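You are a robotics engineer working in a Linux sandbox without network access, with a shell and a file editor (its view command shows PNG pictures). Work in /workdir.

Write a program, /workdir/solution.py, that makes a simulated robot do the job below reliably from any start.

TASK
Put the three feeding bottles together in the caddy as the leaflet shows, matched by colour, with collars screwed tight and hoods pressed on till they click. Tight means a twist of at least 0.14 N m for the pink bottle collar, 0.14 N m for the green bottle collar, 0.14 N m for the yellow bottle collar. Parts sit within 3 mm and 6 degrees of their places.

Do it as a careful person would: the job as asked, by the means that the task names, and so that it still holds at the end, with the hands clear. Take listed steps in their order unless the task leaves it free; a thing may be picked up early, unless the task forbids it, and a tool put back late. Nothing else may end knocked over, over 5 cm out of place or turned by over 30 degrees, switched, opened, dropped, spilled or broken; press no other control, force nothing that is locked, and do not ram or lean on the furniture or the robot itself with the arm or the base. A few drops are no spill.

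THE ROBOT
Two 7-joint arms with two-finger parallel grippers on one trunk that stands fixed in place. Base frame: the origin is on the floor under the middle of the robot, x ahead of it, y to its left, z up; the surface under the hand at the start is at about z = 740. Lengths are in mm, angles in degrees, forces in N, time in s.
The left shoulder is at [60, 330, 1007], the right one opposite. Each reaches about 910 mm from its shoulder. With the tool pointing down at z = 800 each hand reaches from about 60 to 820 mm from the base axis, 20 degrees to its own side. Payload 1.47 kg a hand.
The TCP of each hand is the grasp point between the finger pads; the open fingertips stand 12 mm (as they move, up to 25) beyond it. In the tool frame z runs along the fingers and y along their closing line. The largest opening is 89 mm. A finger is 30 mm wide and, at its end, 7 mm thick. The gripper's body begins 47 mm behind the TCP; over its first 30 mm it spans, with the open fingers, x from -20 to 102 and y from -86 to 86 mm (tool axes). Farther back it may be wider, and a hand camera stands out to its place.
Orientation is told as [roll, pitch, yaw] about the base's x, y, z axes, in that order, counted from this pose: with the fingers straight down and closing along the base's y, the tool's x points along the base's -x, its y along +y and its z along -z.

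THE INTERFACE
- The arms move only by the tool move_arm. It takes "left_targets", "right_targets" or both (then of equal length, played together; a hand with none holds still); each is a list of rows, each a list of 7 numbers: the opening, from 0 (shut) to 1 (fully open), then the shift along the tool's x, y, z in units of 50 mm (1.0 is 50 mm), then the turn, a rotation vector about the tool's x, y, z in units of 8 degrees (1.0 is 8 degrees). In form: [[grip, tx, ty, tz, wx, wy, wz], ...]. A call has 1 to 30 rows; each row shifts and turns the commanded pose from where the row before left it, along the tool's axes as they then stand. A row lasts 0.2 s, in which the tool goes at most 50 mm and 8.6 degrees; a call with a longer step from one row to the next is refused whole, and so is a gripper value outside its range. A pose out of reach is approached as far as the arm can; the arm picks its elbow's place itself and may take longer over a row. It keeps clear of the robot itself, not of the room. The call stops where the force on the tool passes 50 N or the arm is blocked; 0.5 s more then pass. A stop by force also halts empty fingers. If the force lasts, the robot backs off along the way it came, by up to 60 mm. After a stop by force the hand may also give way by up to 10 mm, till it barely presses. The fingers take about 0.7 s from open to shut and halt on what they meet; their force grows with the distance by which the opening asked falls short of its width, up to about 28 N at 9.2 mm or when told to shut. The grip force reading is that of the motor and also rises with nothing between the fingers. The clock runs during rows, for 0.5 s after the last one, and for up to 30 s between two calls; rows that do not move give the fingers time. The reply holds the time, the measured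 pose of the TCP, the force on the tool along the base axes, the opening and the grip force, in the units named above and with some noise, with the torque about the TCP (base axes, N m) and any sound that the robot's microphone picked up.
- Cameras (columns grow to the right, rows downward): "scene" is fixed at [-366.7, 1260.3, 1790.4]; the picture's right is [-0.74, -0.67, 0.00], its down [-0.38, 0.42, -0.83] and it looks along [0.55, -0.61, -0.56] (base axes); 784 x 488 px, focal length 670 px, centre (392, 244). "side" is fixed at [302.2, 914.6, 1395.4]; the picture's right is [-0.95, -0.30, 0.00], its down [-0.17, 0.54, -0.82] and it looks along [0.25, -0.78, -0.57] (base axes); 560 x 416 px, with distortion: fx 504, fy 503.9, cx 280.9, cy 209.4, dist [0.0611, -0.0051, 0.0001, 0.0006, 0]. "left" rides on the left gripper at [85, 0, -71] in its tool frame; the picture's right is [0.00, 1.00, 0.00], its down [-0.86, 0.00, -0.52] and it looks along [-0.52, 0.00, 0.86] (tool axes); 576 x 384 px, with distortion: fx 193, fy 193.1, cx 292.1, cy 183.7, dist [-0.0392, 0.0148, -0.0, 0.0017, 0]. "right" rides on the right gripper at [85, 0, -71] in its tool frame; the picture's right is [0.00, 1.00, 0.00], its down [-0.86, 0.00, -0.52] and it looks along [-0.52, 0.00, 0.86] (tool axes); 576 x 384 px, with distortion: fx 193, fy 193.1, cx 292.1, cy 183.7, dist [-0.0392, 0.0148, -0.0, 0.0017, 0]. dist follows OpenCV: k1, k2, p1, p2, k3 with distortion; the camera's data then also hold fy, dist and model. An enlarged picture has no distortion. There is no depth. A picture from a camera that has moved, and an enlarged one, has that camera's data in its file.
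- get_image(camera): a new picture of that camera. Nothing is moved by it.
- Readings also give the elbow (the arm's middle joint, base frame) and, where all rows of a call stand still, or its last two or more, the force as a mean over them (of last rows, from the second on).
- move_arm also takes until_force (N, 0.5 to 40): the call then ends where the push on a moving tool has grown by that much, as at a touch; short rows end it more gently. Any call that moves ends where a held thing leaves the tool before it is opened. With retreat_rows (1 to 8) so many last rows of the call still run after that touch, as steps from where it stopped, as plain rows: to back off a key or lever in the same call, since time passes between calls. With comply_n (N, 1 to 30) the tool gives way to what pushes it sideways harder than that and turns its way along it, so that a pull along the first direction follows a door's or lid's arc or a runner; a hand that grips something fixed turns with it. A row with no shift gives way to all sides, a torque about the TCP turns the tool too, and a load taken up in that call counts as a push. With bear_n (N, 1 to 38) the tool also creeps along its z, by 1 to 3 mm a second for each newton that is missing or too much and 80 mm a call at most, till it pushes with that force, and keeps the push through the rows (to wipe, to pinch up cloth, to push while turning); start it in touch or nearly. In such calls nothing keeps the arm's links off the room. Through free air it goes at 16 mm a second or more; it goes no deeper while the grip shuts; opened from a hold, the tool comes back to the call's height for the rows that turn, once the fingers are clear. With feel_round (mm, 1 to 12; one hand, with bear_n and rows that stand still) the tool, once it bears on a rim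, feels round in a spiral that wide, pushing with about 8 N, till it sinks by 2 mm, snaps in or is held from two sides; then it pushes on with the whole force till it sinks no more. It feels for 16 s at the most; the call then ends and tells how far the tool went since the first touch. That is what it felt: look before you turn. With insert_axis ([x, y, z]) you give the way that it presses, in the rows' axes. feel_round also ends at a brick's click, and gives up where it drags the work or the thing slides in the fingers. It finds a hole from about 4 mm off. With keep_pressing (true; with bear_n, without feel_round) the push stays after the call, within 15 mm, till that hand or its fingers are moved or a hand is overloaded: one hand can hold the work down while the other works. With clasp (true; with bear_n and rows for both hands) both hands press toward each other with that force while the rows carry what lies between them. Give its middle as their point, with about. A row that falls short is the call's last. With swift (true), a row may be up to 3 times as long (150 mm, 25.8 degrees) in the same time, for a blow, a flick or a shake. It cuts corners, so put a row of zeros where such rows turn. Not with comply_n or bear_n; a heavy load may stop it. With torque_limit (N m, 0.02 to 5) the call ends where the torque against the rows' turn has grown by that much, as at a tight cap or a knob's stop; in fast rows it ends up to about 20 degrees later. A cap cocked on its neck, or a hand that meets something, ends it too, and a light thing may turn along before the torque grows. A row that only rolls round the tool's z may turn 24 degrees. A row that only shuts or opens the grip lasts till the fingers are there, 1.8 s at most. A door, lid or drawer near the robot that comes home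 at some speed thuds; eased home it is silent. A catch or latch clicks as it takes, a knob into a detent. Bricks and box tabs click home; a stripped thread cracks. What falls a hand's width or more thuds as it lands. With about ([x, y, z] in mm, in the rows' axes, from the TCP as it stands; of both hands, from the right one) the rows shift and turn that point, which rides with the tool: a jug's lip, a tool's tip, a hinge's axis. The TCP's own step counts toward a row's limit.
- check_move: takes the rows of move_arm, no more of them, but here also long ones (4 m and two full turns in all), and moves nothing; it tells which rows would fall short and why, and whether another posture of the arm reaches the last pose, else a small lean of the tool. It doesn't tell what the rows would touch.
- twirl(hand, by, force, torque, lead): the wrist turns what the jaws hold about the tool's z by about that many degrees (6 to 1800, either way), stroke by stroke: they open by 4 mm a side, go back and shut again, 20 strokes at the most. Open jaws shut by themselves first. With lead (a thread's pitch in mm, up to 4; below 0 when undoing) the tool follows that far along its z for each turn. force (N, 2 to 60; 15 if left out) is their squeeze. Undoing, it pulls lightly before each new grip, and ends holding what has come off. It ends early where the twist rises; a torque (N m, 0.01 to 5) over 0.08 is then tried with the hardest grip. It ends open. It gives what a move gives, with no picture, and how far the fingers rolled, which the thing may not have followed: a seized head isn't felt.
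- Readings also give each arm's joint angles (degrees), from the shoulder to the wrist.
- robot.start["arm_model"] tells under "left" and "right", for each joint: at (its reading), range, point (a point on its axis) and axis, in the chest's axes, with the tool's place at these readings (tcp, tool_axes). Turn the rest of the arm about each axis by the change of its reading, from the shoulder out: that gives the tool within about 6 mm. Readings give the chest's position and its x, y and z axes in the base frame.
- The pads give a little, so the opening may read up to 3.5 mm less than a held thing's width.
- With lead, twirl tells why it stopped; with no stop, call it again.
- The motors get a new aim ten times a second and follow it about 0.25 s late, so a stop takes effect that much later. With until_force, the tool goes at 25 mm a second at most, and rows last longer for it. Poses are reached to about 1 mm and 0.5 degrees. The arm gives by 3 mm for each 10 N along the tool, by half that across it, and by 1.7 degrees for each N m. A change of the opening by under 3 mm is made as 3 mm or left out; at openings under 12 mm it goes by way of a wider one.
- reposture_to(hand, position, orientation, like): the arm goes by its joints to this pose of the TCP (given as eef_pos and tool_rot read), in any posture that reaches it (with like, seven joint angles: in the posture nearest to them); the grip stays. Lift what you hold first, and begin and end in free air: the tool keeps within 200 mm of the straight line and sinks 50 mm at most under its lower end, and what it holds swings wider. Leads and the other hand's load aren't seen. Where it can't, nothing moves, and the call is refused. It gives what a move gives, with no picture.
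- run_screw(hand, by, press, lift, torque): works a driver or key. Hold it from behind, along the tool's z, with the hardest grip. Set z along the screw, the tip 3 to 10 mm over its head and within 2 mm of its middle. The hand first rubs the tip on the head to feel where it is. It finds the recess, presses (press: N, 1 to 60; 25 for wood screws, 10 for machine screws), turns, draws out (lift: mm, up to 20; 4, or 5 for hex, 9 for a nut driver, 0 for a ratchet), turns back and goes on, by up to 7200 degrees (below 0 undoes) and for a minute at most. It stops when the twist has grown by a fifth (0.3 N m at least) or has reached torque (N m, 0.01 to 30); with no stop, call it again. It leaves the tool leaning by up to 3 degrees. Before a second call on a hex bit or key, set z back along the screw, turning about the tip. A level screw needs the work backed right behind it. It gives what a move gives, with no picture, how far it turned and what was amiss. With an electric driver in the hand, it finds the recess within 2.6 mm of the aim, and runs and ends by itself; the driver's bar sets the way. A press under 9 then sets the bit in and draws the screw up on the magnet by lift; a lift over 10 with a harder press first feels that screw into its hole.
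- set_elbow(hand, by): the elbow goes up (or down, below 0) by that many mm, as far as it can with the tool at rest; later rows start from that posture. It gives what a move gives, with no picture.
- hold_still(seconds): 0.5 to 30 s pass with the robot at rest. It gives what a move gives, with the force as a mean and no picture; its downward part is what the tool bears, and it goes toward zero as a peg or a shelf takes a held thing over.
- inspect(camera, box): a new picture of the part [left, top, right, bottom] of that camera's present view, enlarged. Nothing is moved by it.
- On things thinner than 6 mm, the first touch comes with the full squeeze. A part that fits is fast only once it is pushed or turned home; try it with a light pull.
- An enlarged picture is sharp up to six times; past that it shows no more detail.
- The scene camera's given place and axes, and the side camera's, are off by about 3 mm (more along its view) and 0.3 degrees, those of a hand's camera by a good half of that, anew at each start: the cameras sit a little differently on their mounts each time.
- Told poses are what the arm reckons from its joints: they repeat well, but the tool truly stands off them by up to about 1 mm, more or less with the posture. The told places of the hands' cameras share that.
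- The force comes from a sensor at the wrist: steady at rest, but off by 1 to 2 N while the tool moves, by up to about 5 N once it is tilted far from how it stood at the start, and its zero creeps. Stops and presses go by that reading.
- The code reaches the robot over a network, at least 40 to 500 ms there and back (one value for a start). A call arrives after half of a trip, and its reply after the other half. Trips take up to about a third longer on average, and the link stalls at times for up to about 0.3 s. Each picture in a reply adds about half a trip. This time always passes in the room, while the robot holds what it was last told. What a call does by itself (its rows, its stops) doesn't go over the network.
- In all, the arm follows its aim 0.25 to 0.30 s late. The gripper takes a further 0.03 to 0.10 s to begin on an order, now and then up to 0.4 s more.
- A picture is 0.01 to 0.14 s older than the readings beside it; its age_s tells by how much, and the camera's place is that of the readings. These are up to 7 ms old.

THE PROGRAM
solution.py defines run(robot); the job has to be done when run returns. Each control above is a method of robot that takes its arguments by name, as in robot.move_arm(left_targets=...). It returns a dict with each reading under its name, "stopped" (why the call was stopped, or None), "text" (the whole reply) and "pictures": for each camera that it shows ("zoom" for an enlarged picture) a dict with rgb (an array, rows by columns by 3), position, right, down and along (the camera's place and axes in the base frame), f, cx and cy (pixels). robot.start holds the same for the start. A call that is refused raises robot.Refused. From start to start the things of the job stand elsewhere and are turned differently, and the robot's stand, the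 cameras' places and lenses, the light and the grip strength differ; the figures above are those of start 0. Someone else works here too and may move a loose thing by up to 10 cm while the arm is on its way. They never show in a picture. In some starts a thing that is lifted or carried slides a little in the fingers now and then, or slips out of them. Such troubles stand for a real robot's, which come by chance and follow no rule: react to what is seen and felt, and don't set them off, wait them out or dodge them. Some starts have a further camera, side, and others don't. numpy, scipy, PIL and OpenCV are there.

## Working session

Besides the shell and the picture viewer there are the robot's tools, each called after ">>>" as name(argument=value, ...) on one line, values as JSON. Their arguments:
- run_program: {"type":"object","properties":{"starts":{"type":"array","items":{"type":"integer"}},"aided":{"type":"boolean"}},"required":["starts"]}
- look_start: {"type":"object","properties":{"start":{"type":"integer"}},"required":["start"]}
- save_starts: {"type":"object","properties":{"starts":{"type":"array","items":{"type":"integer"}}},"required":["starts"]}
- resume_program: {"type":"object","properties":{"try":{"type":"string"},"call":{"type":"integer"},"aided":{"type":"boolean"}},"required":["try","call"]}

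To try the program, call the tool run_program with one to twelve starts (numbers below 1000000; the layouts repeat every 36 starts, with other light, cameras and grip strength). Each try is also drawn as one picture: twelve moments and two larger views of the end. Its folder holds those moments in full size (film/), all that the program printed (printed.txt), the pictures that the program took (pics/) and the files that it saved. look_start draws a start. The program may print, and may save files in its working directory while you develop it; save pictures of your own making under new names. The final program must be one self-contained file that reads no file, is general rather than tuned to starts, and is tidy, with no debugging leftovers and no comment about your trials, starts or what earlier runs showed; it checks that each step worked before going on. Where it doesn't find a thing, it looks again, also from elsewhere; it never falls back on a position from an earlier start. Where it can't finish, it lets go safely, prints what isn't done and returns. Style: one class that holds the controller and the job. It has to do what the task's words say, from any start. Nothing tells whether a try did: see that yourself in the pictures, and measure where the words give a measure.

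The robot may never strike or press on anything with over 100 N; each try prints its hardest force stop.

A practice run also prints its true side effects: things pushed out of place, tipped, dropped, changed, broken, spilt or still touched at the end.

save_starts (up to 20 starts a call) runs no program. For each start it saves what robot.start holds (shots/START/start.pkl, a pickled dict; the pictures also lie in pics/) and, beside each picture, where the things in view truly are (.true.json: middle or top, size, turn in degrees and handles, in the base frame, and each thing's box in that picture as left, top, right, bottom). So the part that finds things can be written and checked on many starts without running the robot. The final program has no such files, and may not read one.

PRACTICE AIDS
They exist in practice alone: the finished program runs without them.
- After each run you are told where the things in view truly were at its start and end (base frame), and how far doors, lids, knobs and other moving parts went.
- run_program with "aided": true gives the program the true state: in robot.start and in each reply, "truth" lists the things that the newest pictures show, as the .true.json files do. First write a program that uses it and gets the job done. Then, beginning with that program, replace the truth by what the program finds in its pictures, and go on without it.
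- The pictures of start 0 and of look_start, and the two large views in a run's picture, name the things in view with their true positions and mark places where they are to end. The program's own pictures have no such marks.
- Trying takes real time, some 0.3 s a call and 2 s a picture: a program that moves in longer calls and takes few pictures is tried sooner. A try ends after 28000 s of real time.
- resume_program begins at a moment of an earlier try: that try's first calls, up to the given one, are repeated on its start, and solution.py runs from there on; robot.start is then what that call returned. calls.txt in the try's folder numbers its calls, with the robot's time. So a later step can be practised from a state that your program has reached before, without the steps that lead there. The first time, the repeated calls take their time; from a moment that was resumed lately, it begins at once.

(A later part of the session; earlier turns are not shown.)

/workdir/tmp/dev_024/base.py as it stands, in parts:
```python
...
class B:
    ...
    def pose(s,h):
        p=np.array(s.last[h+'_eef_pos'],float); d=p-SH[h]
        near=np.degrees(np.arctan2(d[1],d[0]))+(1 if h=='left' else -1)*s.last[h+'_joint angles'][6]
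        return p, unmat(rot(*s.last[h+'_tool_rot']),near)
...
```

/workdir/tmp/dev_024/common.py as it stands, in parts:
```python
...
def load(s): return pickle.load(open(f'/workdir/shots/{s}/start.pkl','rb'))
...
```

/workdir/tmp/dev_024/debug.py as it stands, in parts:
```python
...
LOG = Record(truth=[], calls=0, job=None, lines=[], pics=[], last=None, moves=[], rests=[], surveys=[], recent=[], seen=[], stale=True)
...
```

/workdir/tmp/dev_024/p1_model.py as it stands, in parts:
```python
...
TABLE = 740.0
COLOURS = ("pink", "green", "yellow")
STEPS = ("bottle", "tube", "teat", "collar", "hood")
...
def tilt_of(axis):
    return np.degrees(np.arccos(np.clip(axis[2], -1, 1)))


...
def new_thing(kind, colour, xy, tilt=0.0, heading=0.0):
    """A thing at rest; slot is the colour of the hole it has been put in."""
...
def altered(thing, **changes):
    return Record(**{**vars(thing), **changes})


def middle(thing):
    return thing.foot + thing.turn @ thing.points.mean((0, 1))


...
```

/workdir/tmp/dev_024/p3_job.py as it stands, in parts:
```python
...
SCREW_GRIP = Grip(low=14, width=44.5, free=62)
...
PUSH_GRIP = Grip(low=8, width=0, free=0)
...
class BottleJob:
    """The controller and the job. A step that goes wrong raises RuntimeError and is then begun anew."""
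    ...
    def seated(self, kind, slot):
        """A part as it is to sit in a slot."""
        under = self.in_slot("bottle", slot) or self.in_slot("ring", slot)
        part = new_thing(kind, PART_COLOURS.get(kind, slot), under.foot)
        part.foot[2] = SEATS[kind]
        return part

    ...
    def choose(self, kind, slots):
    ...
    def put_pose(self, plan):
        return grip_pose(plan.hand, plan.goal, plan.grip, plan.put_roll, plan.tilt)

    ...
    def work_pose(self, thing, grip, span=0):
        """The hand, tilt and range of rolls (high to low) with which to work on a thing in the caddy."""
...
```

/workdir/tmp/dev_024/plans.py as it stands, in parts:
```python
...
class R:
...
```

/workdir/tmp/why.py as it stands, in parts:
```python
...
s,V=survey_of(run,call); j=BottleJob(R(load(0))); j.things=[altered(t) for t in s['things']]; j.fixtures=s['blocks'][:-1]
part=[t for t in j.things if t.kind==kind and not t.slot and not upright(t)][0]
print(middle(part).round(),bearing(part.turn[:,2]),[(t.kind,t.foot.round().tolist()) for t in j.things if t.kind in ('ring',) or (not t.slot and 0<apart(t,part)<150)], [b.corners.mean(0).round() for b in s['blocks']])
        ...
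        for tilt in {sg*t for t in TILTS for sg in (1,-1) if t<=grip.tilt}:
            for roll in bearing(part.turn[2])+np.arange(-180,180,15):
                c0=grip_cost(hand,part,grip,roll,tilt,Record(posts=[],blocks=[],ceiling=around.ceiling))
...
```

>>> run_program(starts=[127,128,131,133,134,136,138,140,141,142], aided=false)

```text
start 127: the program ran to its end; ended at 963 s after 605 calls; force stops 0; side effects: none; picture: runs/024_start127/film.png
truly, at the start (base frame, mm): bottle caddy middle [649.0, -14.0, 755.0], turned 179.0 degrees; pink feeding bottle middle [793.0, 274.0, 800.0], turned -8.0 degrees; vent tube middle [834.0, 74.0, 773.0], turned 180.0 degrees; teat middle [539.0, -177.0, 761.0], turned 98.0 degrees; green feeding bottle middle [608.0, 84.0, 800.0], turned -173.0 degrees; vent tube middle [706.0, -102.0, 773.0], turned -102.0 degrees; teat middle [853.0, -385.0, 761.0], turned -15.0 degrees; yellow feeding bottle middle [687.0, 94.0, 800.0], turned -96.0 degrees; vent tube middle [644.0, -503.0, 773.0], turned -95.0 degrees; teat middle [716.0, -469.0, 761.0], turned 143.0 degrees; pink bottle collar middle [534.0, -305.0, 750.0], turned -95.0 degrees; pink bottle hood middle [546.0, 294.0, 765.0], turned 149.0 degrees; green bottle collar middle [493.0, -438.0, 750.0], turned 72.0 degrees; green bottle hood middle [649.0, 203.0, 765.0], turned 65.0 degrees; yellow bottle collar middle [626.0, -161.0, 750.0], turned 29.0 degrees; yellow bottle hood middle [506.0, 136.0, 765.0], turned 142.0 degrees
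truly, at the end (base frame, mm): bottle caddy middle [652.0, -12.0, 755.0], turned 179.0 degrees; pink feeding bottle middle [747.0, -14.0, 806.0], turned -67.0 degrees; vent tube middle [747.0, -14.0, 850.0], turned 138.0 degrees; teat middle [559.0, -12.0, 890.0], turned 101.0 degrees; green feeding bottle middle [652.0, -12.0, 806.0], turned 164.0 degrees; vent tube middle [652.0, -12.0, 850.0], turned -93.0 degrees; teat middle [747.0, -14.0, 890.0], turned -16.0 degrees; yellow feeding bottle middle [558.0, -11.0, 806.0], turned -121.0 degrees; vent tube middle [558.0, -12.0, 850.0], turned -58.0 degrees; teat middle [652.0, -13.0, 890.0], turned 173.0 degrees; pink bottle collar middle [747.0, -14.0, 865.0], turned -112.0 degrees; pink bottle hood middle [747.0, -14.0, 893.0], turned 127.0 degrees; green bottle collar middle [652.0, -12.0, 865.0], turned 100.0 degrees; green bottle hood middle [652.0, -12.0, 893.0], turned 46.0 degrees; yellow bottle collar middle [558.0, -11.0, 865.0], turned 18.0 degrees; yellow bottle hood middle [558.0, -11.0, 893.0], turned 130.0 degrees
All three bottles are put together.

start 128: the program ran to its end; ended at 954 s after 611 calls; force stops 0; side effects: none; picture: runs/024_start128/film.png
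truly, at the start (base frame, mm): bottle caddy middle [573.0, -11.0, 755.0], turned -88.0 degrees; pink feeding bottle middle [634.0, 290.0, 800.0], turned 158.0 degrees; vent tube middle [607.0, -239.0, 773.0], turned -51.0 degrees; teat middle [409.0, 51.0, 761.0], turned -8.0 degrees; green feeding bottle middle [714.0, 153.0, 800.0], turned -159.0 degrees; vent tube middle [575.0, -332.0, 773.0], turned 13.0 degrees; teat middle [715.0, -66.0, 761.0], turned 117.0 degrees; yellow feeding bottle middle [822.0, 252.0, 800.0], turned 177.0 degrees; vent tube middle [660.0, 62.0, 773.0], turned 63.0 degrees; teat middle [698.0, -396.0, 761.0], turned 9.0 degrees; pink bottle collar middle [526.0, -245.0, 750.0], turned 96.0 degrees; pink bottle hood middle [519.0, 281.0, 765.0], turned -76.0 degrees; green bottle collar middle [448.0, -462.0, 750.0], turned -156.0 degrees; green bottle hood middle [581.0, 181.0, 765.0], turned -124.0 degrees; yellow bottle collar middle [420.0, -118.0, 750.0], turned 100.0 degrees; yellow bottle hood middle [439.0, 356.0, 765.0], turned 160.0 degrees
truly, at the end (base frame, mm): bottle caddy middle [577.0, -8.0, 755.0], turned -89.0 degrees; pink feeding bottle middle [574.0, 86.0, 806.0], turned 125.0 degrees; vent tube middle [576.0, -8.0, 850.0], turned 160.0 degrees; teat middle [580.0, -105.0, 890.0], turned -51.0 degrees; green feeding bottle middle [577.0, -9.0, 806.0], turned 5.0 degrees; vent tube middle [580.0, -105.0, 850.0], turned 23.0 degrees; teat middle [574.0, 86.0, 890.0], turned 54.0 degrees; yellow feeding bottle middle [579.0, -104.0, 806.0], turned 96.0 degrees; vent tube middle [574.0, 86.0, 850.0], turned 38.0 degrees; teat middle [576.0, -9.0, 890.0], turned -98.0 degrees; pink bottle collar middle [574.0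, 86.0, 865.0], turned 90.0 degrees; pink bottle hood middle [574.0, 86.0, 893.0], turned -101.0 degrees; green bottle collar middle [577.0, -9.0, 865.0], turned 47.0 degrees; green bottle hood middle [577.0, -9.0, 893.0], turned 146.0 degrees; yellow bottle collar middle [579.0, -104.0, 865.0], turned 76.0 degrees; yellow bottle hood middle [579.0, -104.0, 893.0], turned 117.0 degrees
Setback: a part has slipped out of the fingers
All three bottles are put together.

start 131: the program ran to its end; ended at 997 s after 548 calls; force stops 0; side effects: none; picture: runs/024_start131/film.png
truly, at the start (base frame, mm): bottle caddy middle [511.0, -1.0, 755.0], turned -93.0 degrees; pink feeding bottle middle [526.0, 421.0, 800.0], turned -19.0 degrees; vent tube middle [396.0, -55.0, 773.0], turned 49.0 degrees; teat middle [749.0, -257.0, 761.0], turned 169.0 degrees; green feeding bottle middle [651.0, 73.0, 800.0], turned -161.0 degrees; vent tube middle [677.0, -91.0, 773.0], turned 15.0 degrees; teat middle [512.0, -341.0, 761.0], turned -92.0 degrees; yellow feeding bottle middle [676.0, 199.0, 800.0], turned 163.0 degrees; vent tube middle [644.0, -7.0, 773.0], turned -6.0 degrees; teat middle [600.0, -431.0, 761.0], turned -104.0 degrees; pink bottle collar middle [437.0, -297.0, 750.0], turned 76.0 degrees; pink bottle hood middle [548.0, 298.0, 765.0], turned -99.0 degrees; green bottle collar middle [479.0, -409.0, 750.0], turned -176.0 degrees; green bottle hood middle [456.0, 240.0, 765.0], turned -75.0 degrees; yellow bottle collar middle [495.0, -211.0, 750.0], turned 82.0 degrees; yellow bottle hood middle [362.0, 148.0, 765.0], turned -4.0 degrees
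truly, at the end (base frame, mm): bottle caddy middle [512.0, 2.0, 755.0], turned -93.0 degrees; pink feeding bottle middle [518.0, 96.0, 806.0], turned -69.0 degrees; vent tube middle [513.0, 2.0, 850.0], turned 22.0 degrees; teat middle [513.0, 2.0, 890.0], turned -177.0 degrees; green feeding bottle middle [513.0, 1.0, 806.0], turned 173.0 degrees; vent tube middle [518.0, 96.0, 850.0], turned -37.0 degrees; teat middle [508.0, -93.0, 890.0], turned -80.0 degrees; yellow feeding bottle middle [508.0, -93.0, 806.0], turned 116.0 degrees; vent tube middle [508.0, -92.0, 850.0], turned -26.0 degrees; teat middle [518.0, 96.0, 890.0], turned -65.0 degrees; pink bottle collar middle [518.0, 96.0, 865.0], turned 103.0 degrees; pink bottle hood middle [518.0, 96.0, 893.0], turned -122.0 degrees; green bottle collar middle [513.0, 1.0, 865.0], turned -144.0 degrees; green bottle hood middle [513.0, 1.0, 893.0], turned -108.0 degrees; yellow bottle collar middle [508.0, -93.0, 865.0], turned 63.0 degrees; yellow bottle hood middle [508.0, -93.0, 893.0], turned -35.0 degrees
All three bottles are put together.

start 133: the program ran to its end; ended at 946 s after 559 calls; force stops 0; side effects: none; picture: runs/024_start133/film.png
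truly, at the start (base frame, mm): bottle caddy middle [500.0, -26.0, 755.0], turned -88.0 degrees; pink feeding bottle middle [787.0, 352.0, 800.0], turned 129.0 degrees; vent tube middle [377.0, -207.0, 773.0], turned 106.0 degrees; teat middle [597.0, 101.0, 761.0], turned 69.0 degrees; green feeding bottle middle [709.0, -12.0, 800.0], turned 8.0 degrees; vent tube middle [743.0, -90.0, 773.0], turned -66.0 degrees; teat middle [633.0, 36.0, 761.0], turned 153.0 degrees; yellow feeding bottle middle [692.0, 232.0, 800.0], turned -157.0 degrees; vent tube middle [484.0, -399.0, 773.0], turned 32.0 degrees; teat middle [500.0, -225.0, 761.0], turned -91.0 degrees; pink bottle collar middle [575.0, -295.0, 750.0], turned -102.0 degrees; pink bottle hood middle [546.0, 308.0, 765.0], turned 100.0 degrees; green bottle collar middle [586.0, -406.0, 750.0], turned -100.0 degrees; green bottle hood middle [497.0, 220.0, 765.0], turned 84.0 degrees; yellow bottle collar middle [372.0, -117.0, 750.0], turned -159.0 degrees; yellow bottle hood middle [390.0, 260.0, 765.0], turned -65.0 degrees
truly, at the end (base frame, mm): bottle caddy middle [503.0, -25.0, 755.0], turned -88.0 degrees; pink feeding bottle middle [499.0, 69.0, 806.0], turned 78.0 degrees; vent tube middle [504.0, -27.0, 850.0], turned 110.0 degrees; teat middle [504.0, -27.0, 890.0], turned 38.0 degrees; green feeding bottle middle [503.0, -26.0, 806.0], turned 20.0 degrees; vent tube middle [506.0, -121.0, 850.0], turned -80.0 degrees; teat middle [500.0, 69.0, 890.0], turned 131.0 degrees; yellow feeding bottle middle [507.0, -120.0, 806.0], turned 149.0 degrees; vent tube middle [500.0, 69.0, 850.0], turned 69.0 degrees; teat middle [506.0, -121.0, 890.0], turned -34.0 degrees; pink bottle collar middle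 [499.0, 69.0, 865.0], turned -82.0 degrees; pink bottle hood middle [499.0, 69.0, 893.0], turned 74.0 degrees; green bottle collar middle [503.0, -26.0, 865.0], turned -84.0 degrees; green bottle hood middle [503.0, -26.0, 893.0], turned 63.0 degrees; yellow bottle collar middle [507.0, -120.0, 865.0], turned -167.0 degrees; yellow bottle hood middle [507.0, -120.0, 893.0], turned -99.0 degrees
All three bottles are put together.

start 134: the program ran to its end; ended at 940 s after 538 calls; force stops 0; side effects: none; picture: runs/024_start134/film.png
truly, at the start (base frame, mm): bottle caddy middle [464.0, 87.0, 755.0], turned 2.0 degrees; pink feeding bottle middle [639.0, 377.0, 800.0], turned -3.0 degrees; vent tube middle [694.0, -265.0, 773.0], turned -46.0 degrees; teat middle [656.0, -22.0, 761.0], turned -53.0 degrees; green feeding bottle middle [596.0, 204.0, 800.0], turned -166.0 degrees; vent tube middle [479.0, -363.0, 773.0], turned 172.0 degrees; teat middle [447.0, -11.0, 761.0], turned -99.0 degrees; yellow feeding bottle middle [630.0, 296.0, 800.0], turned -163.0 degrees; vent tube middle [529.0, -36.0, 773.0], turned -15.0 degrees; teat middle [383.0, 7.0, 761.0], turned 173.0 degrees; pink bottle collar middle [403.0, -101.0, 750.0], turned 166.0 degrees; pink bottle hood middle [534.0, 288.0, 765.0], turned -179.0 degrees; green bottle collar middle [386.0, -297.0, 750.0], turned 90.0 degrees; green bottle hood middle [333.0, 243.0, 765.0], turned 168.0 degrees; yellow bottle collar middle [316.0, -146.0, 750.0], turned 174.0 degrees; yellow bottle hood middle [435.0, 453.0, 765.0], turned -28.0 degrees
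truly, at the end (base frame, mm): bottle caddy middle [467.0, 86.0, 755.0], turned 2.0 degrees; pink feeding bottle middle [372.0, 83.0, 806.0], turned -91.0 degrees; vent tube middle [373.0, 83.0, 850.0], turned -13.0 degrees; teat middle [372.0, 83.0, 890.0], turned -40.0 degrees; green feeding bottle middle [468.0, 86.0, 806.0], turned 130.0 degrees; vent tube middle [468.0, 86.0, 850.0], turned -147.0 degrees; teat middle [468.0, 86.0, 890.0], turned -70.0 degrees; yellow feeding bottle middle [562.0, 90.0, 806.0], turned 164.0 degrees; vent tube middle [563.0, 90.0, 850.0], turned -20.0 degrees; teat middle [563.0, 89.0, 890.0], turned -140.0 degrees; pink bottle collar middle [372.0, 83.0, 865.0], turned 165.0 degrees; pink bottle hood middle [372.0, 83.0, 893.0], turned 147.0 degrees; green bottle collar middle [468.0, 86.0, 865.0], turned 114.0 degrees; green bottle hood middle [468.0, 86.0, 893.0], turned 150.0 degrees; yellow bottle collar middle [562.0, 90.0, 865.0], turned -159.0 degrees; yellow bottle hood middle [562.0, 90.0, 893.0], turned -72.0 degrees
All three bottles are put together.

start 136: the program ran to its end; ended at 1088 s after 552 calls; force stops 0; side effects: none; picture: runs/024_start136/film.png
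truly, at the start (base frame, mm): bottle caddy middle [659.0, 87.0, 755.0], turned 86.0 degrees; pink feeding bottle middle [816.0, 408.0, 800.0], turned 116.0 degrees; vent tube middle [744.0, 279.0, 773.0], turned -35.0 degrees; teat middle [526.0, 133.0, 761.0], turned -164.0 degrees; green feeding bottle middle [789.0, 68.0, 800.0], turned -28.0 degrees; vent tube middle [490.0, 61.0, 773.0], turned 70.0 degrees; teat middle [813.0, -7.0, 761.0], turned -109.0 degrees; yellow feeding bottle middle [766.0, 191.0, 800.0], turned -9.0 degrees; vent tube middle [465.0, -74.0, 773.0], turned 12.0 degrees; teat middle [740.0, -281.0, 761.0], turned 129.0 degrees; pink bottle collar middle [659.0, -128.0, 750.0], turned 127.0 degrees; pink bottle hood middle [663.0, 430.0, 765.0], turned -65.0 degrees; green bottle collar middle [483.0, -218.0, 750.0], turned 8.0 degrees; green bottle hood middle [595.0, 285.0, 765.0], turned -77.0 degrees; yellow bottle collar middle [562.0, -93.0, 750.0], turned -93.0 degrees; yellow bottle hood middle [567.0, 372.0, 765.0], turned 135.0 degrees
truly, at the end (base frame, mm): bottle caddy middle [659.0, 87.0, 755.0], turned 86.0 degrees; pink feeding bottle middle [652.0, -8.0, 806.0], turned 81.0 degrees; vent tube middle [660.0, 88.0, 850.0], turned -53.0 degrees; teat middle [665.0, 181.0, 890.0], turned -127.0 degrees; green feeding bottle middle [659.0, 88.0, 806.0], turned -31.0 degrees; vent tube middle [651.0, -9.0, 850.0], turned -49.0 degrees; teat middle [813.0, -7.0, 761.0], turned -109.0 degrees; yellow feeding bottle middle [664.0, 182.0, 806.0], turned -11.0 degrees; vent tube middle [665.0, 181.0, 850.0], turned 43.0 degrees; teat middle [651.0, -9.0, 890.0], turned 125.0 degrees; pink bottle collar middle [659.0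, -128.0, 750.0], turned 127.0 degrees; pink bottle hood middle [663.0, 430.0, 765.0], turned -65.0 degrees; green bottle collar middle [483.0, -218.0, 750.0], turned 8.0 degrees; green bottle hood middle [595.0, 285.0, 765.0], turned -77.0 degrees; yellow bottle collar middle [562.0, -93.0, 750.0], turned -93.0 degrees; yellow bottle hood middle [567.0, 372.0, 765.0], turned 135.0 degrees
Setback: a tube is not where it was
Setback: no teat is in sight and within reach
Setback: no teat is in sight and within reach
Setback: no teat is in sight and within reach
Setback: no teat is in sight and within reach
Setback: no teat is in sight and within reach
Setback: no teat is in sight and within reach
Setback: no teat is in sight and within reach
Setback: no teat is in sight and within reach
Setback: no teat is in sight and within reach
Setback: no teat is in sight and within reach
Setback: no teat is in sight and within reach
Setback: no teat is in sight and within reach
Setback: no teat is in sight and within reach
Setback: no teat is in sight and within reach
Setback: no teat is in sight and within reach
Not done: the teat of the green bottle, the collar of the pink bottle, the collar of the green bottle, the collar of the yellow bottle, the hood of the pink bottle, the hood of the green bottle, the hood of the yellow bottle

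start 138: the program ran to its end; ended at 874 s after 576 calls; force stops 0; side effects: none; picture: runs/024_start138/film.png
truly, at the start (base frame, mm): bottle caddy middle [596.0, 26.0, 755.0], turned -90.0 degrees; pink feeding bottle middle [677.0, 393.0, 800.0], turned -135.0 degrees; vent tube middle [804.0, -167.0, 773.0], turned -52.0 degrees; teat middle [519.0, -388.0, 761.0], turned 29.0 degrees; green feeding bottle middle [740.0, 164.0, 800.0], turned 94.0 degrees; vent tube middle [429.0, -208.0, 773.0], turned -25.0 degrees; teat middle [660.0, -363.0, 761.0], turned -110.0 degrees; yellow feeding bottle middle [746.0, 251.0, 800.0], turned -140.0 degrees; vent tube middle [736.0, 48.0, 773.0], turned 141.0 degrees; teat middle [775.0, -16.0, 761.0], turned 96.0 degrees; pink bottle collar middle [602.0, -199.0, 750.0], turned -135.0 degrees; pink bottle hood middle [531.0, 429.0, 765.0], turned 137.0 degrees; green bottle collar middle [508.0, -310.0, 750.0], turned 25.0 degrees; green bottle hood middle [611.0, 254.0, 765.0], turned -172.0 degrees; yellow bottle collar middle [500.0, -54.0, 750.0], turned -163.0 degrees; yellow bottle hood middle [537.0, 335.0, 765.0], turned -26.0 degrees
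truly, at the end (base frame, mm): bottle caddy middle [600.0, 26.0, 755.0], turned -90.0 degrees; pink feeding bottle middle [602.0, 121.0, 806.0], turned -169.0 degrees; vent tube middle [601.0, 25.0, 850.0], turned -37.0 degrees; teat middle [600.0, -70.0, 890.0], turned 47.0 degrees; green feeding bottle middle [601.0, 26.0, 806.0], turned 53.0 degrees; vent tube middle [600.0, -70.0, 850.0], turned -25.0 degrees; teat middle [601.0, 25.0, 890.0], turned -91.0 degrees; yellow feeding bottle middle [600.0, -70.0, 806.0], turned -159.0 degrees; vent tube middle [601.0, 120.0, 850.0], turned 132.0 degrees; teat middle [601.0, 121.0, 890.0], turned 117.0 degrees; pink bottle collar middle [602.0, 121.0, 865.0], turned -115.0 degrees; pink bottle hood middle [602.0, 121.0, 893.0], turned 104.0 degrees; green bottle collar middle [601.0, 26.0, 865.0], turned 46.0 degrees; green bottle hood middle [601.0, 26.0, 893.0], turned 168.0 degrees; yellow bottle collar middle [600.0, -70.0, 865.0], turned 53.0 degrees; yellow bottle hood middle [600.0, -70.0, 893.0], turned -65.0 degrees
Setback: a hood is not where it was
All three bottles are put together.

start 140: the program ran to its end; ended at 846 s after 545 calls; force stops 0; side effects: none; picture: runs/024_start140/film.png
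truly, at the start (base frame, mm): bottle caddy middle [504.0, -22.0, 755.0], turned -98.0 degrees; pink feeding bottle middle [675.0, 262.0, 800.0], turned 57.0 degrees; vent tube middle [486.0, -281.0, 773.0], turned -113.0 degrees; teat middle [393.0, -152.0, 761.0], turned 140.0 degrees; green feeding bottle middle [614.0, 54.0, 800.0], turned 142.0 degrees; vent tube middle [377.0, -31.0, 773.0], turned 55.0 degrees; teat middle [695.0, -76.0, 761.0], turned 76.0 degrees; yellow feeding bottle middle [696.0, 156.0, 800.0], turned 23.0 degrees; vent tube middle [580.0, -343.0, 773.0], turned -43.0 degrees; teat middle [728.0, -279.0, 761.0], turned -59.0 degrees; pink bottle collar middle [359.0, -402.0, 750.0], turned -93.0 degrees; pink bottle hood middle [542.0, 249.0, 765.0], turned 176.0 degrees; green bottle collar middle [548.0, -466.0, 750.0], turned 59.0 degrees; green bottle hood middle [567.0, 167.0, 765.0], turned 79.0 degrees; yellow bottle collar middle [392.0, -272.0, 750.0], turned 62.0 degrees; yellow bottle hood middle [386.0, 170.0, 765.0], turned 128.0 degrees
truly, at the end (base frame, mm): bottle caddy middle [505.0, -20.0, 755.0], turned -98.0 degrees; pink feeding bottle middle [518.0, 73.0, 806.0], turned 16.0 degrees; vent tube middle [519.0, 73.0, 850.0], turned -93.0 degrees; teat middle [505.0, -21.0, 890.0], turned -171.0 degrees; green feeding bottle middle [505.0, -21.0, 806.0], turned 113.0 degrees; vent tube middle [492.0, -114.0, 850.0], turned 52.0 degrees; teat middle [492.0, -114.0, 890.0], turned 73.0 degrees; yellow feeding bottle middle [492.0, -113.0, 806.0], turned -17.0 degrees; vent tube middle [505.0, -21.0, 850.0], turned -21.0 degrees; teat middle [519.0, 73.0, 890.0], turned -41.0 degrees; pink bottle collar middle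 [518.0, 73.0, 865.0], turned -54.0 degrees; pink bottle hood middle [518.0, 73.0, 893.0], turned 171.0 degrees; green bottle collar middle [505.0, -21.0, 865.0], turned 93.0 degrees; green bottle hood middle [505.0, -21.0, 893.0], turned 104.0 degrees; yellow bottle collar middle [492.0, -113.0, 865.0], turned 67.0 degrees; yellow bottle hood middle [492.0, -113.0, 893.0], turned 99.0 degrees
All three bottles are put together.

start 141: the program ran to its end; ended at 914 s after 543 calls; force stops 0; side effects: none; picture: runs/024_start141/film.png
truly, at the start (base frame, mm): bottle caddy middle [560.0, -29.0, 755.0], turned -97.0 degrees; pink feeding bottle middle [722.0, 342.0, 800.0], turned 24.0 degrees; vent tube middle [639.0, -384.0, 773.0], turned -4.0 degrees; teat middle [802.0, -248.0, 761.0], turned 8.0 degrees; green feeding bottle middle [721.0, 67.0, 800.0], turned -166.0 degrees; vent tube middle [567.0, -290.0, 773.0], turned 134.0 degrees; teat middle [553.0, -407.0, 761.0], turned 71.0 degrees; yellow feeding bottle middle [660.0, 239.0, 800.0], turned -179.0 degrees; vent tube middle [477.0, -459.0, 773.0], turned -3.0 degrees; teat middle [793.0, -183.0, 761.0], turned -160.0 degrees; pink bottle collar middle [443.0, -247.0, 750.0], turned -161.0 degrees; pink bottle hood middle [592.0, 318.0, 765.0], turned -140.0 degrees; green bottle collar middle [371.0, -399.0, 750.0], turned -148.0 degrees; green bottle hood middle [572.0, 177.0, 765.0], turned -118.0 degrees; yellow bottle collar middle [414.0, -109.0, 750.0], turned -18.0 degrees; yellow bottle hood middle [424.0, 300.0, 765.0], turned -83.0 degrees
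truly, at the end (base frame, mm): bottle caddy middle [563.0, -27.0, 755.0], turned -97.0 degrees; pink feeding bottle middle [574.0, 67.0, 806.0], turned -28.0 degrees; vent tube middle [574.0, 67.0, 850.0], turned 15.0 degrees; teat middle [563.0, -27.0, 890.0], turned 23.0 degrees; green feeding bottle middle [563.0, -27.0, 806.0], turned 152.0 degrees; vent tube middle [562.0, -27.0, 850.0], turned 151.0 degrees; teat middle [553.0, -122.0, 890.0], turned 83.0 degrees; yellow feeding bottle middle [552.0, -122.0, 806.0], turned 129.0 degrees; vent tube middle [553.0, -122.0, 850.0], turned 23.0 degrees; teat middle [574.0, 67.0, 890.0], turned -157.0 degrees; pink bottle collar middle [574.0, 67.0, 865.0], turned -160.0 degrees; pink bottle hood middle [574.0, 67.0, 893.0], turned -165.0 degrees; green bottle collar middle [563.0, -27.0, 865.0], turned -117.0 degrees; green bottle hood middle [563.0, -27.0, 893.0], turned -120.0 degrees; yellow bottle collar middle [552.0, -122.0, 865.0], turned -43.0 degrees; yellow bottle hood middle [552.0, -122.0, 893.0], turned -118.0 degrees
All three bottles are put together.

start 142: the program ran to its end; ended at 1090 s after 536 calls; force stops 0; side effects: none; picture: runs/024_start142/film.png
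truly, at the start (base frame, mm): bottle caddy middle [518.0, -6.0, 755.0], turned 1.0 degrees; pink feeding bottle middle [799.0, 246.0, 800.0], turned -169.0 degrees; vent tube middle [640.0, -112.0, 779.0], turned 83.0 degrees; teat middle [501.0, -434.0, 761.0], turned 1.0 degrees; green feeding bottle middle [717.0, 138.0, 800.0], turned -58.0 degrees; vent tube middle [410.0, -353.0, 773.0], turned 30.0 degrees; teat middle [716.0, -218.0, 761.0], turned -59.0 degrees; yellow feeding bottle middle [616.0, 169.0, 800.0], turned -97.0 degrees; vent tube middle [581.0, -327.0, 773.0], turned -150.0 degrees; teat middle [467.0, -119.0, 761.0], turned -69.0 degrees; pink bottle collar middle [378.0, -262.0, 750.0], turned 142.0 degrees; pink bottle hood middle [496.0, 237.0, 765.0], turned 50.0 degrees; green bottle collar middle [508.0, -309.0, 750.0], turned -179.0 degrees; green bottle hood middle [514.0, 149.0, 765.0], turned -24.0 degrees; yellow bottle collar middle [486.0, -215.0, 750.0], turned -75.0 degrees; yellow bottle hood middle [497.0, 378.0, 765.0], turned 159.0 degrees
truly, at the end (base frame, mm): bottle caddy middle [522.0, -3.0, 755.0], turned 1.0 degrees; pink feeding bottle middle [427.0, -5.0, 806.0], turned 139.0 degrees; vent tube middle [617.0, -2.0, 850.0], turned 62.0 degrees; teat middle [617.0, -2.0, 890.0], turned 43.0 degrees; green feeding bottle middle [523.0, -4.0, 806.0], turned -97.0 degrees; vent tube middle [523.0, -4.0, 850.0], turned 47.0 degrees; teat middle [427.0, -6.0, 890.0], turned -41.0 degrees; yellow feeding bottle middle [618.0, -2.0, 806.0], turned -149.0 degrees; vent tube middle [428.0, -6.0, 850.0], turned -124.0 degrees; teat middle [523.0, -4.0, 890.0], turned -84.0 degrees; pink bottle collar middle [427.0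, -5.0, 865.0], turned 156.0 degrees; pink bottle hood middle [427.0, -5.0, 893.0], turned 20.0 degrees; green bottle collar middle [523.0, -4.0, 865.0], turned -120.0 degrees; green bottle hood middle [523.0, -4.0, 893.0], turned -38.0 degrees; yellow bottle collar middle [618.0, -2.0, 865.0], turned -66.0 degrees; yellow bottle hood middle [618.0, -2.0, 893.0], turned 122.0 degrees
All three bottles are put together.
```

```bash
cd /workdir; grep -n -E "SURVEY|PLAN|PRINT|check|^#[0-9]+       " runs/024_start136/log.txt | cut -c1-220 | head -50
```

```text
8:#23 SURVEY t 43.90 15 of 15
12:#24 PLAN bottle yellow -> yellow left 15 9.86 [765.9, 190.7, 740.0] 0 [14.7, -2.9, -11.2] [14.6, -3.5, -13.7] t 43.90
21:#46 PLAN bottle pink -> pink left 22 14.71 [816.1, 408.0, 740.0] 0 [21.9, 2.3, 5.9] [19.1, -10.9, -29.7] t 100.50
30:#67 PLAN bottle green -> green left 55 33.41 [788.3, 67.9, 740.0] 0 [54.8, -4.6, -4.8] [54.6, -6.7, -7.0] t 134.80
39:#86 PLAN tube blue -> yellow left 0 0.00 [464.6, -73.7, 740.0] 0 [0.0, -0.0, -44.9] [0.0, -0.0, -13.8] t 166.70
48:#108 PLAN tube blue -> green left 0 2.30 [489.6, 61.2, 740.0] 0 [0.0, -0.0, -32.0] [0.0, -0.0, -22.1] t 200.80
51:#114 PRINT Setback: a tube is not where it was
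56:#136 SURVEY t 244.90 11 of 11
57:#136       tube blue [528.0, 34.0, 744.0] tilt 73 to -7 ([(0.27, 0), (0.83, 73), (0.56, 128), (0.55, 180)], 0.84, 73)
61:#137 PLAN tube blue -> green left 8 6.84 [744.5, 278.2, 740.0] 0 [8.0, -0.6, -4.3] [7.4, -3.0, -22.1] t 244.90
70:#158 PLAN tube blue -> ([504.0, 64.0, 744.0], 73) rightROUGH 0 118.47 [528.1, 34.2, 743.8] 73 [-0.0, 0.0, 165.0] [-0.0, 0.0, 120.4] t 300.30
77:#191 SURVEY t 365.40 10 of 10
78:#191       tube blue [503.0, 62.0, 744.0] tilt 73 to -57 ([(0.28, 0), (0.85, 73), (0.62, 128), (0.6, 180)], 0.85, 72)
82:#192 PLAN tube blue -> pink left 64 34.46 [502.9, 62.3, 743.8] 73 [-4.9, 7.6, -57.1] [55.6, -31.7, -29.7] t 365.40
92:#210 PLAN teat yellow -> yellow left 0 0.90 [526.1, 133.4, 740.0] 0 [0.0, -0.0, -52.9] [0.0, -0.0, -13.8] t 409.90
103:#231 PLAN teat yellow -> pink right 8 9.95 [739.4, -282.0, 740.0] 0 [6.6, 4.5, 34.0] [7.0, 3.8, 28.6] t 442.10
112:#252 PRINT Setback: no teat is in sight and within reach
117:#273 SURVEY t 509.80 7 of 7
121:#273 PRINT Setback: no teat is in sight and within reach
126:#294 SURVEY t 551.40 7 of 7
130:#294 PRINT Setback: no teat is in sight and within reach
137:#316 SURVEY t 596.60 7 of 7
141:#316 PRINT Setback: no teat is in sight and within reach
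146:#337 SURVEY t 639.40 7 of 7
150:#337 PRINT Setback: no teat is in sight and within reach
155:#358 SURVEY t 683.50 7 of 7
159:#358 PRINT Setback: no teat is in sight and within reach
166:#380 SURVEY t 725.70 7 of 7
170:#380 PRINT Setback: no teat is in sight and within reach
175:#401 SURVEY t 768.80 7 of 7
179:#401 PRINT Setback: no teat is in sight and within reach
184:#422 SURVEY t 815.00 7 of 7
188:#422 PRINT Setback: no teat is in sight and within reach
193:#443 SURVEY t 859.20 7 of 7
197:#443 PRINT Setback: no teat is in sight and within reach
202:#464 SURVEY t 902.10 7 of 7
206:#464 PRINT Setback: no teat is in sight and within reach
213:#486 SURVEY t 947.10 7 of 7
217:#486 PRINT Setback: no teat is in sight and within reach
222:#507 SURVEY t 989.80 7 of 7
226:#507 PRINT Setback: no teat is in sight and within reach
231:#528 SURVEY t 1030.30 7 of 7
235:#528 PRINT Setback: no teat is in sight and within reach
242:#550 SURVEY t 1073.20 7 of 7
246:#550 PRINT Setback: no teat is in sight and within reach
247:#552 PRINT Not done: the teat of the green bottle, the collar of the pink bottle, the collar of the green bottle, the collar of the yellow bottle, the hood of the pink bottle, the hood of the green bottle, the hood o
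```

View /workdir/runs/024_start136/film.png

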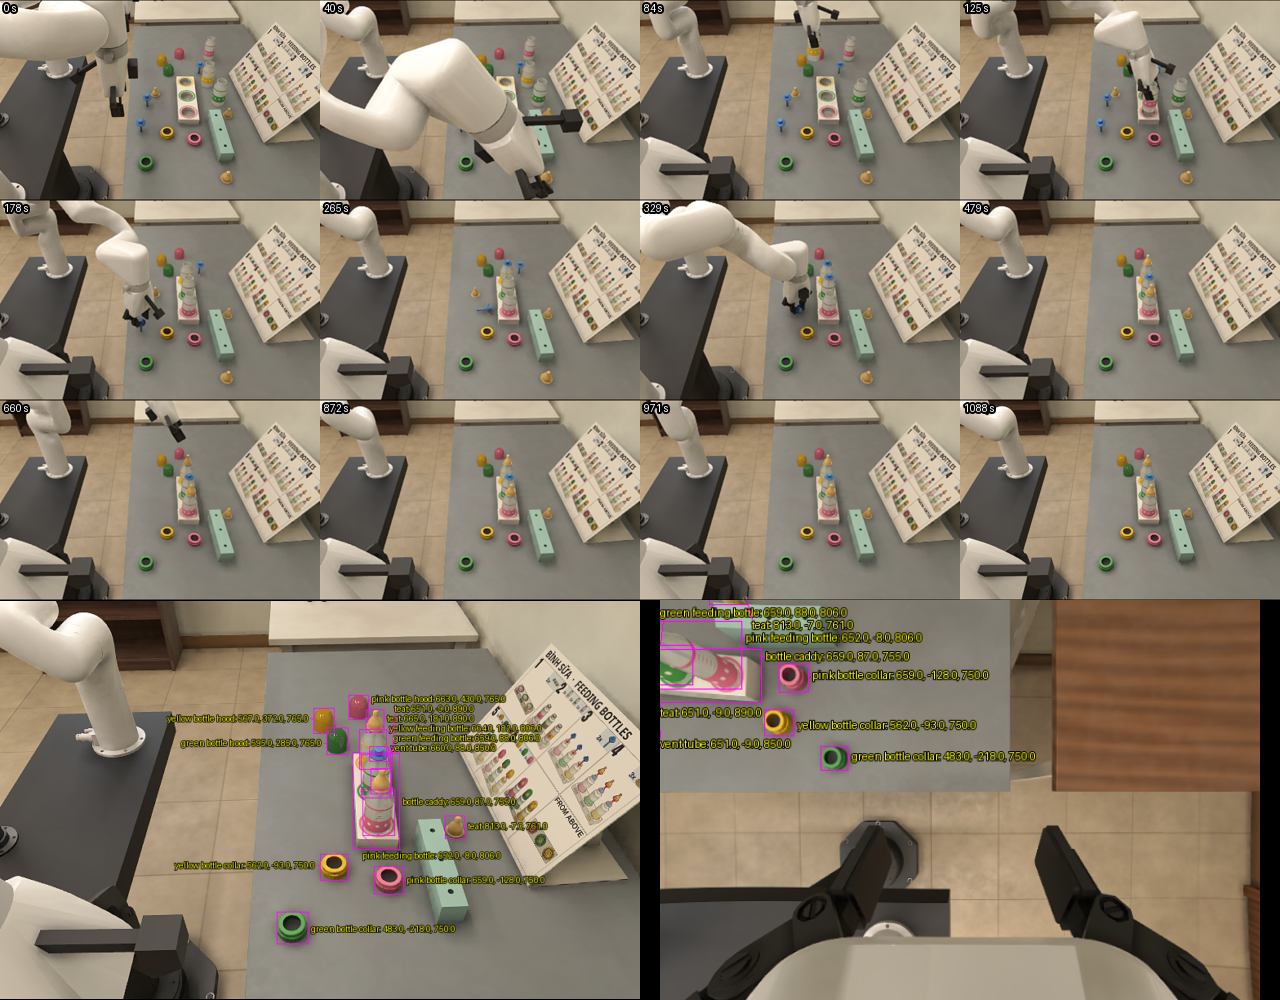

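```bash
cd /workdir && cat dev/plans.py && sed -i 's/ and not upright(t)\]\[0\]/][0]/' tmp/why.py && sed -i 's/for roll in bearing(part.turn\[2\])+np.arange/for roll in (bearing(part.foot-SHOULDERS[hand]) if upright(part) else bearing(part.turn[2]))+np.arange/; s/out\[:4\]/out[:10]/' tmp/why.py && python tmp/why.py 024_start136 273 teat
```

```text
# offline planner check on true layouts
import sys,time; sys.path.insert(0,'/workdir/dev'); sys.path.insert(0,'/workdir')
from common import *
import solution as S; from solution import *
LY={3:180,22:180,31:-90}
class R:
    Refused=KeyError
    def __init__(s,st): s.start=st
    def check_move(s,**k): return {'text':'ok'}
def world(s):
    st=load(s); j=BottleJob(R(st)); LOG.job=j
    white={h:table_colour([st['pictures'][h]]) for h in SIDES}
    for t in truth(s):
        n=t['name']
        if 'caddy' in n: j.things+=[altered(new_thing('ring',c,np.array(t['centre'])+(i-1)*95*direction(90,t['yaw'])),slot=c) for i,c in enumerate(COLOURS)]
        elif 'leaf' not in n:
            k,c=('tube','blue') if 'tube' in n else ('teat','yellow') if n=='teat' else (n.split()[-1],n.split()[0])
            th=new_thing(k,c,t['centre'],*((73,LY[s]) if t['tilt']>45 else (0,0)))
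            th.foot[:2]-=th.turn[:2,2]*33; j.things.append(th)
    j.area=ConvexHull([t.foot[:2] for t in j.things]).equations; j.make_way_for=lambda h:None
    return j
if __name__=='__main__':
  for s in map(int,sys.argv[1:]):
    j=world(s); t0=time.time(); line=f'{s}: '
    for kind in STEPS:
        slots=list(COLOURS); line+=kind[:3]+' '
        while slots:
            try: p=j.choose(kind,slots)
            except RuntimeError as e: line+='FAIL '; break
            if not p.slot:
                line+=f'TABLE({p.hand[0]}{p.tilt}/{p.cost:.0f} {int(tilt_of(p.goal.turn[:,2]))} to {int(bearing(p.goal.turn[:,2]))} {p.goal.foot[:2].round()}) '; p.part.foot,p.part.turn=p.goal.foot,p.goal.turn; continue
            line+=f'{p.hand[0]}{p.tilt}/{p.cost:.0f} '
            p.part.foot=j.seated(kind,p.slot).foot; p.part.turn=np.eye(3); p.part.slot=p.slot; slots.remove(p.slot); j.pose[p.hand]=j.put_pose(p)
            if kind=='collar':
                h,t,a,b=j.work_pose(p.part,SCREW_GRIP,120); line+=f'({h[0]}{t},{a-b:.0f}) '; p.part.foot[2]-=6
    print(line,round(time.time()-t0))
[812.  -8. 761.] 0.0 [('ring', [651.0, -9.0, 770.0]), ('ring', [660.0, 88.0, 770.0]), ('ring', [665.0, 181.0, 770.0])] [array([ 748., -122.,  751.]), array([1016.,   60.,  826.]), array([659.,  87., 740.])]
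namespace(slack=7, shut=21, tilt=120, rough=False, low=5.5, width=25, free=48) 30
   (np.float64(-0.2), 'right', 38, 14, [30.0, 23.0, 38.0], [744.0, -19.0, 821.0], 29)
   (np.float64(-0.2), 'right', 38, 11, [35.0, 15.0, 23.0], [744.0, -1.0, 821.0], 29)
   (np.float64(-2.4), 'right', 38, 19, [23.0, 30.0, 53.0], [763.0, -11.0, 796.0], 13)
   (np.float64(-9.1), 'right', 46, 19, [28.0, 37.0, 53.0], [744.0, -43.0, 812.0], 29)
   (np.float64(-9.1), 'right', 46, 14, [36.0, 28.0, 38.0], [737.0, -24.0, 812.0], 29)
   (np.float64(-9.1), 'right', 46, 12, [42.0, 18.0, 23.0], [736.0, -4.0, 812.0], 29)
   (np.float64(-13.2), 'left', 38, 12, [35.0, -16.0, -24.0], [614.0, 81.0, 923.0], 67)
   (np.float64(-16.1), 'left', 38, 15, [38.0, -6.0, -9.0], [680.0, 13.0, 940.0], 60)
   (np.float64(-17.8), 'right', 38, 14, [38.0, 5.0, 8.0], [679.0, -27.0, 940.0], 60)
   (np.float64(-17.8), 'left', 38, 15, [29.0, -24.0, -39.0], [635.0, 116.0, 924.0], 67)
```

```bash
cd /workdir && cat dev/sv.py dev/v.py | head -80; ls runs/*/surveys.pkl | sed 's/.*_start//; s/\/.*//' | awk '{print $1%36}' | sort -n | uniq | tr '\n' ' '; ls runs/*/survey.pkl
```

```text
# sv.py RUN call kind colour : survey views round a thing
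import sys,pickle; sys.path.insert(0,'/workdir'); sys.path.insert(0,'/workdir/dev')
from common import *
import solution as S; from solution import *
def survey_of(run,call):
    s=min(pickle.load(open(f'/workdir/runs/{run}/surveys.pkl','rb')),key=lambda s:abs(s['call']-call)); V=[]
    for p in s['pics']:
        p=dict(p,rgb=cv2.imdecode(p['png'],1)); v=new_view(p,s['white'][p['hand']],s['mount'][p['hand']]); v.rgb=p['rgb']; V.append(v)
    return s,V
def show(V,things,c,half=55,N=170):
    ims=[]
    for v in V:
        p=project(v,np.array(c,float)); sc=(np.array(c)-v.position)@v.axes[2]/v.f; h=half/sc
        if not(0<p[0]<v.rgb.shape[1] and 0<p[1]<v.rgb.shape[0]): continue
        Z=N/(2*h); M=np.array([[Z,0,-(p[0]-h)*Z],[0,Z,-(p[1]-h)*Z]])
        im=cv2.warpAffine(v.rgb,M,(N,N),flags=cv2.INTER_CUBIC); o=im.copy()
        z=Record(**{**vars(v),'f':v.f*Z,'centre':(v.centre-(p-h))*Z})
        for t in things:
            m=paint(np.zeros((N,N),np.uint8),z,t,0); cs,_=cv2.findContours(m,cv2.RETR_LIST,cv2.CHAIN_APPROX_NONE); cv2.drawContours(o,cs,-1,(255,255,255),1)
        ims.append(cv2.addWeighted(im,.6,o,.4,0))
    return hcat(ims)
if __name__=='__main__':
    rows=[]; a=sys.argv[1:]
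    for run,call,kind,col in zip(a[::4],a[1::4],a[2::4],a[3::4]):
        s,V=survey_of(run,int(call)); t=[t for t in s['things'] if t.kind==kind and t.colour==col and not t.slot][0]
        rows.append(show(V,[t],middle(t)))
    save('/workdir/tmp/m.png',vcat(rows))
import sys,time; sys.path.insert(0,'/workdir/dev')
from common import *
exec(open('/workdir/dev/p1_model.py').read()+open('/workdir/dev/p2_vision.py').read())
np.set_printoptions(suppress=True,precision=1)
WANT=[(k,c) for k in ('bottle','collar','hood') for c in COLOURS]+[('tube','blue'),('teat','yellow')]*3
def note(*a): pass
RESTLOG=[]
def note_rests(r): RESTLOG.append(r)
def note_free(free_score, free):
    results = RESTLOG.pop()
    t = results[0][1]
    RESTLOG.append((t.kind, t.colour, [(round(float(a), 2), int(tilt_of(b.turn[:, 2]))) for a, b in results], round(float(free_score), 2), int(tilt_of(free.turn[:, 2])), np.round(middle(free) - middle(t)).tolist()))
def tkey(t):
    n=t['name']
    return ('tube','blue') if 'tube' in n else ('teat','yellow') if n=='teat' else (n.split()[-1],n.split()[0])
def trues(s):
    out=[]
    for t in truth(s%36):
        if 'caddy' in t['name']:
            for i,c in enumerate(COLOURS): out.append((('ring',c),np.array(t['centre'])+(i-1)*95*direction(90,t['yaw']),0))
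        elif 'leaf' not in t['name']: out.append((tkey(t),np.array(t['centre']),t['tilt']))
    return out
def centre(t): return t.foot+t.turn[:,2]*PROFILES[t.kind][-1 if t.kind!='collar' else 1][2]/2
def getviews(s,tag='wide',mount=None):
    S,T=pickle.load(open(f'/workdir/runs/014_start{s}/survey.pkl','rb'))
    white={h:table_colour([c for hh,tg,c,*_ in S if hh==h and tg=='wide']) for h in ('left','right')}
    V=[]
    for h,tg,c,p,r,j in S:
        if tg==tag:
            v=new_view(c,white[h],np.zeros(3) if mount is None else mount[h]); v.hand=h; v.rgb=c['rgb']; v.tcp=p; v.rot=r; V.append(v)
    return V,white
from base import rot
def mounts(s): return {v.hand:mount_offset(v,np.array(v.tcp),rot(*v.rot)) for v in getviews(s,'finger')[0]}
STARTS=[39,58,31,41,70,47,27,55,35,18]
if __name__=='__main__':
  for s in map(int,sys.argv[1:]):
    V,white=getviews(s,mount=mounts(s)); t0=time.time(); RESTLOG.clear()
    B=find_fixtures(V); RG=find_rings(V); t1=time.time()
    B2=B+[block(np.mean([r.foot for r in RG],0),bearing(RG[2].foot-RG[0].foot),box_corners(272,82,CADDY_TOP))]
    F=search(V,WANT,[],RG,B2); print(s,len(F),'time',round(t1-t0,1),round(time.time()-t1,1))
    TT=trues(s); K={}
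    for t in F+RG:
        e,tl=min((((centre(t)-p)[:2],tl) for k,p,tl in TT if k==(t.kind,t.colour)),key=lambda a:np.linalg.norm(a[0]))
        sc=likeness(windows(V,t,8,F+RG,B2),t)[0]
        K.setdefault(t.kind,[]).append((sc,np.linalg.norm(e)))
        if abs(tl-tilt_of(t.turn[:,2]))>5 or tl>3 or (t.kind!="ring" and t.foot[2]!=740): print('      tilt',t.kind,t.colour,tl,round(tilt_of(t.turn[:,2])),e,t.foot)
    print('   ',*[f'{k} {min(a for a,b in v):.2f} {max(b for a,b in v):.1f} |' for k,v in sorted(K.items())])
    for r in RESTLOG:
        if r[3]>max(a for a,b in r[2])+0.02 or max(a for a,b in r[2][1:])>r[2][0][0]-0.05: print('     ',r)
2 3 5 6 7 8 9 10 12 13 14 15 16 17 19 20 21 22 23 24 25 26 27 28 29 30 31 32 33 34 runs/013_start0/survey.pkl
runs/013_start11/survey.pkl
runs/013_start22/survey.pkl
runs/013_start3/survey.pkl
runs/014_start18/survey.pkl
runs/014_start27/survey.pkl
runs/014_start31/survey.pkl
runs/014_start35/survey.pkl
runs/014_start39/survey.pkl
runs/014_start41/survey.pkl
runs/014_start47/survey.pkl
runs/014_start55/survey.pkl
runs/014_start58/survey.pkl
runs/014_start70/survey.pkl
```

```bash
cd /workdir && cat > dev/cover.py <<'EOF'
# cover.py [layouts] : plans the whole job offline on the first survey of each layout (with rack and leaflet)
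import sys,time,glob,os; sys.path.insert(0,'/workdir/dev')
from sv import *
from plans import R
def worlds():
    f='/workdir/tmp/worlds.pkl'; W=pickle.load(open(f,'rb')) if os.path.exists(f) else {}
    for p in sorted(glob.glob('/workdir/runs/*/surveys.pkl'),reverse=True):
        n=int(p.split('_start')[1].split('/')[0])%36
        if n not in W:
            s=pickle.load(open(p,'rb'))[0]
            if len(s['things'])==18: W[n]=([(t.kind,t.colour,t.foot,t.turn,t.slot) for t in s['things']],s['blocks'][:-1])
    pickle.dump(W,open(f,'wb')); return W
W=worlds(); ST=load(0)
def world(n):
    j=BottleJob(R(ST)); LOG.job=j; j.make_way_for=lambda h:None
    j.things=[altered(new_thing(k,c,f),foot=f.copy(),turn=t.copy(),slot=s) for k,c,f,t,s in W[n][0]]; j.fixtures=W[n][1]
    j.area=ConvexHull([t.foot[:2] for t in j.things]).equations
    return j
def seat(j,part,slot):
    part.foot=j.seated(part.kind,slot).foot; part.turn=np.eye(3); part.slot=slot
def solve(j,kind,slots,show=25):
    line=''; n=0
    while slots:
        try: p=j.choose(kind,slots)
        except RuntimeError as e: return line+f'FAIL({kind}) ',False
        if not p.slot:
            n+=1
            if n>6: return line+f'LOOP({kind}) ',False
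            if p.grip is PUSH_GRIP:
                line+=f'PUSH({p.hand[0]}{p.tilt}/{p.cost:.0f}) '; return line,False
            line+=f'TABLE({p.part.kind} {p.hand[0]}{p.tilt}{"R"*p.grip.rough}/{p.cost:.0f}>{int(tilt_of(p.goal.turn[:,2]))}) '
            g=p.goal if tilt_of(p.goal.turn[:,2])>55 else new_thing(p.part.kind,p.part.colour,middle(p.goal))
            p.part.foot,p.part.turn=g.foot,g.turn; continue
        if p.cost>show: line+=f'{kind}:{p.hand[0]}{p.tilt}/{p.cost:.0f} '
        seat(j,p.part,p.slot); slots.remove(p.slot); j.pose[p.hand]=j.put_pose(p)
        if kind=='collar':
            h,t,a,b=j.work_pose(p.part,SCREW_GRIP,120); p.part.foot[2]-=6
            if t>15 or a-b<100: line+=f'(screw {h[0]}{t},{a-b:.0f}) '
    return line,True
if __name__=='__main__':
  for n in map(int,sys.argv[1:]) if sys.argv[1:] else sorted(W):
    if n not in W: continue
    j=world(n); t0=time.time(); line=f'{n} ({len(j.fixtures)}): '
    for kind in STEPS:
        l,ok=solve(j,kind,list(COLOURS)); line+=l
        if not ok: break
    print(line,round(time.time()-t0),flush=True)
EOF
python dev/cover.py 99; (python dev/cover.py $(seq 0 2 35) > tmp/cv1.txt 2>&1 &) ; python dev/cover.py $(seq 1 2 35) > tmp/cv2.txt 2>&1; sleep 20; sort -n tmp/cv1.txt tmp/cv2.txt
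```

```text
      ~~~~~~~~~~~~~~~~~~~~~~~~~^^^
      ~~~~~~~~~~~~~~~~~~~~~~~~~^^^
    W=worlds(); ST=load(0)
    W=worlds(); ST=load(0)
    s=pickle.load(open(p,'rb'))[0]
    s=pickle.load(open(p,'rb'))[0]
  File "/workdir/dev/cover.py", line 10, in worlds
  File "/workdir/dev/cover.py", line 10, in worlds
  File "/workdir/dev/cover.py", line 13, in <module>
  File "/workdir/dev/cover.py", line 13, in <module>
IndexError: list index out of range
IndexError: list index out of range
Traceback (most recent call last):
Traceback (most recent call last):Traceback (most recent call last):
  File "/workdir/dev/cover.py", line 13, in <module>
    W=worlds(); ST=load(0)
  File "/workdir/dev/cover.py", line 10, in worlds
    s=pickle.load(open(p,'rb'))[0]
      ~~~~~~~~~~~~~~~~~~~~~~~~~^^^
IndexError: list index out of range
```

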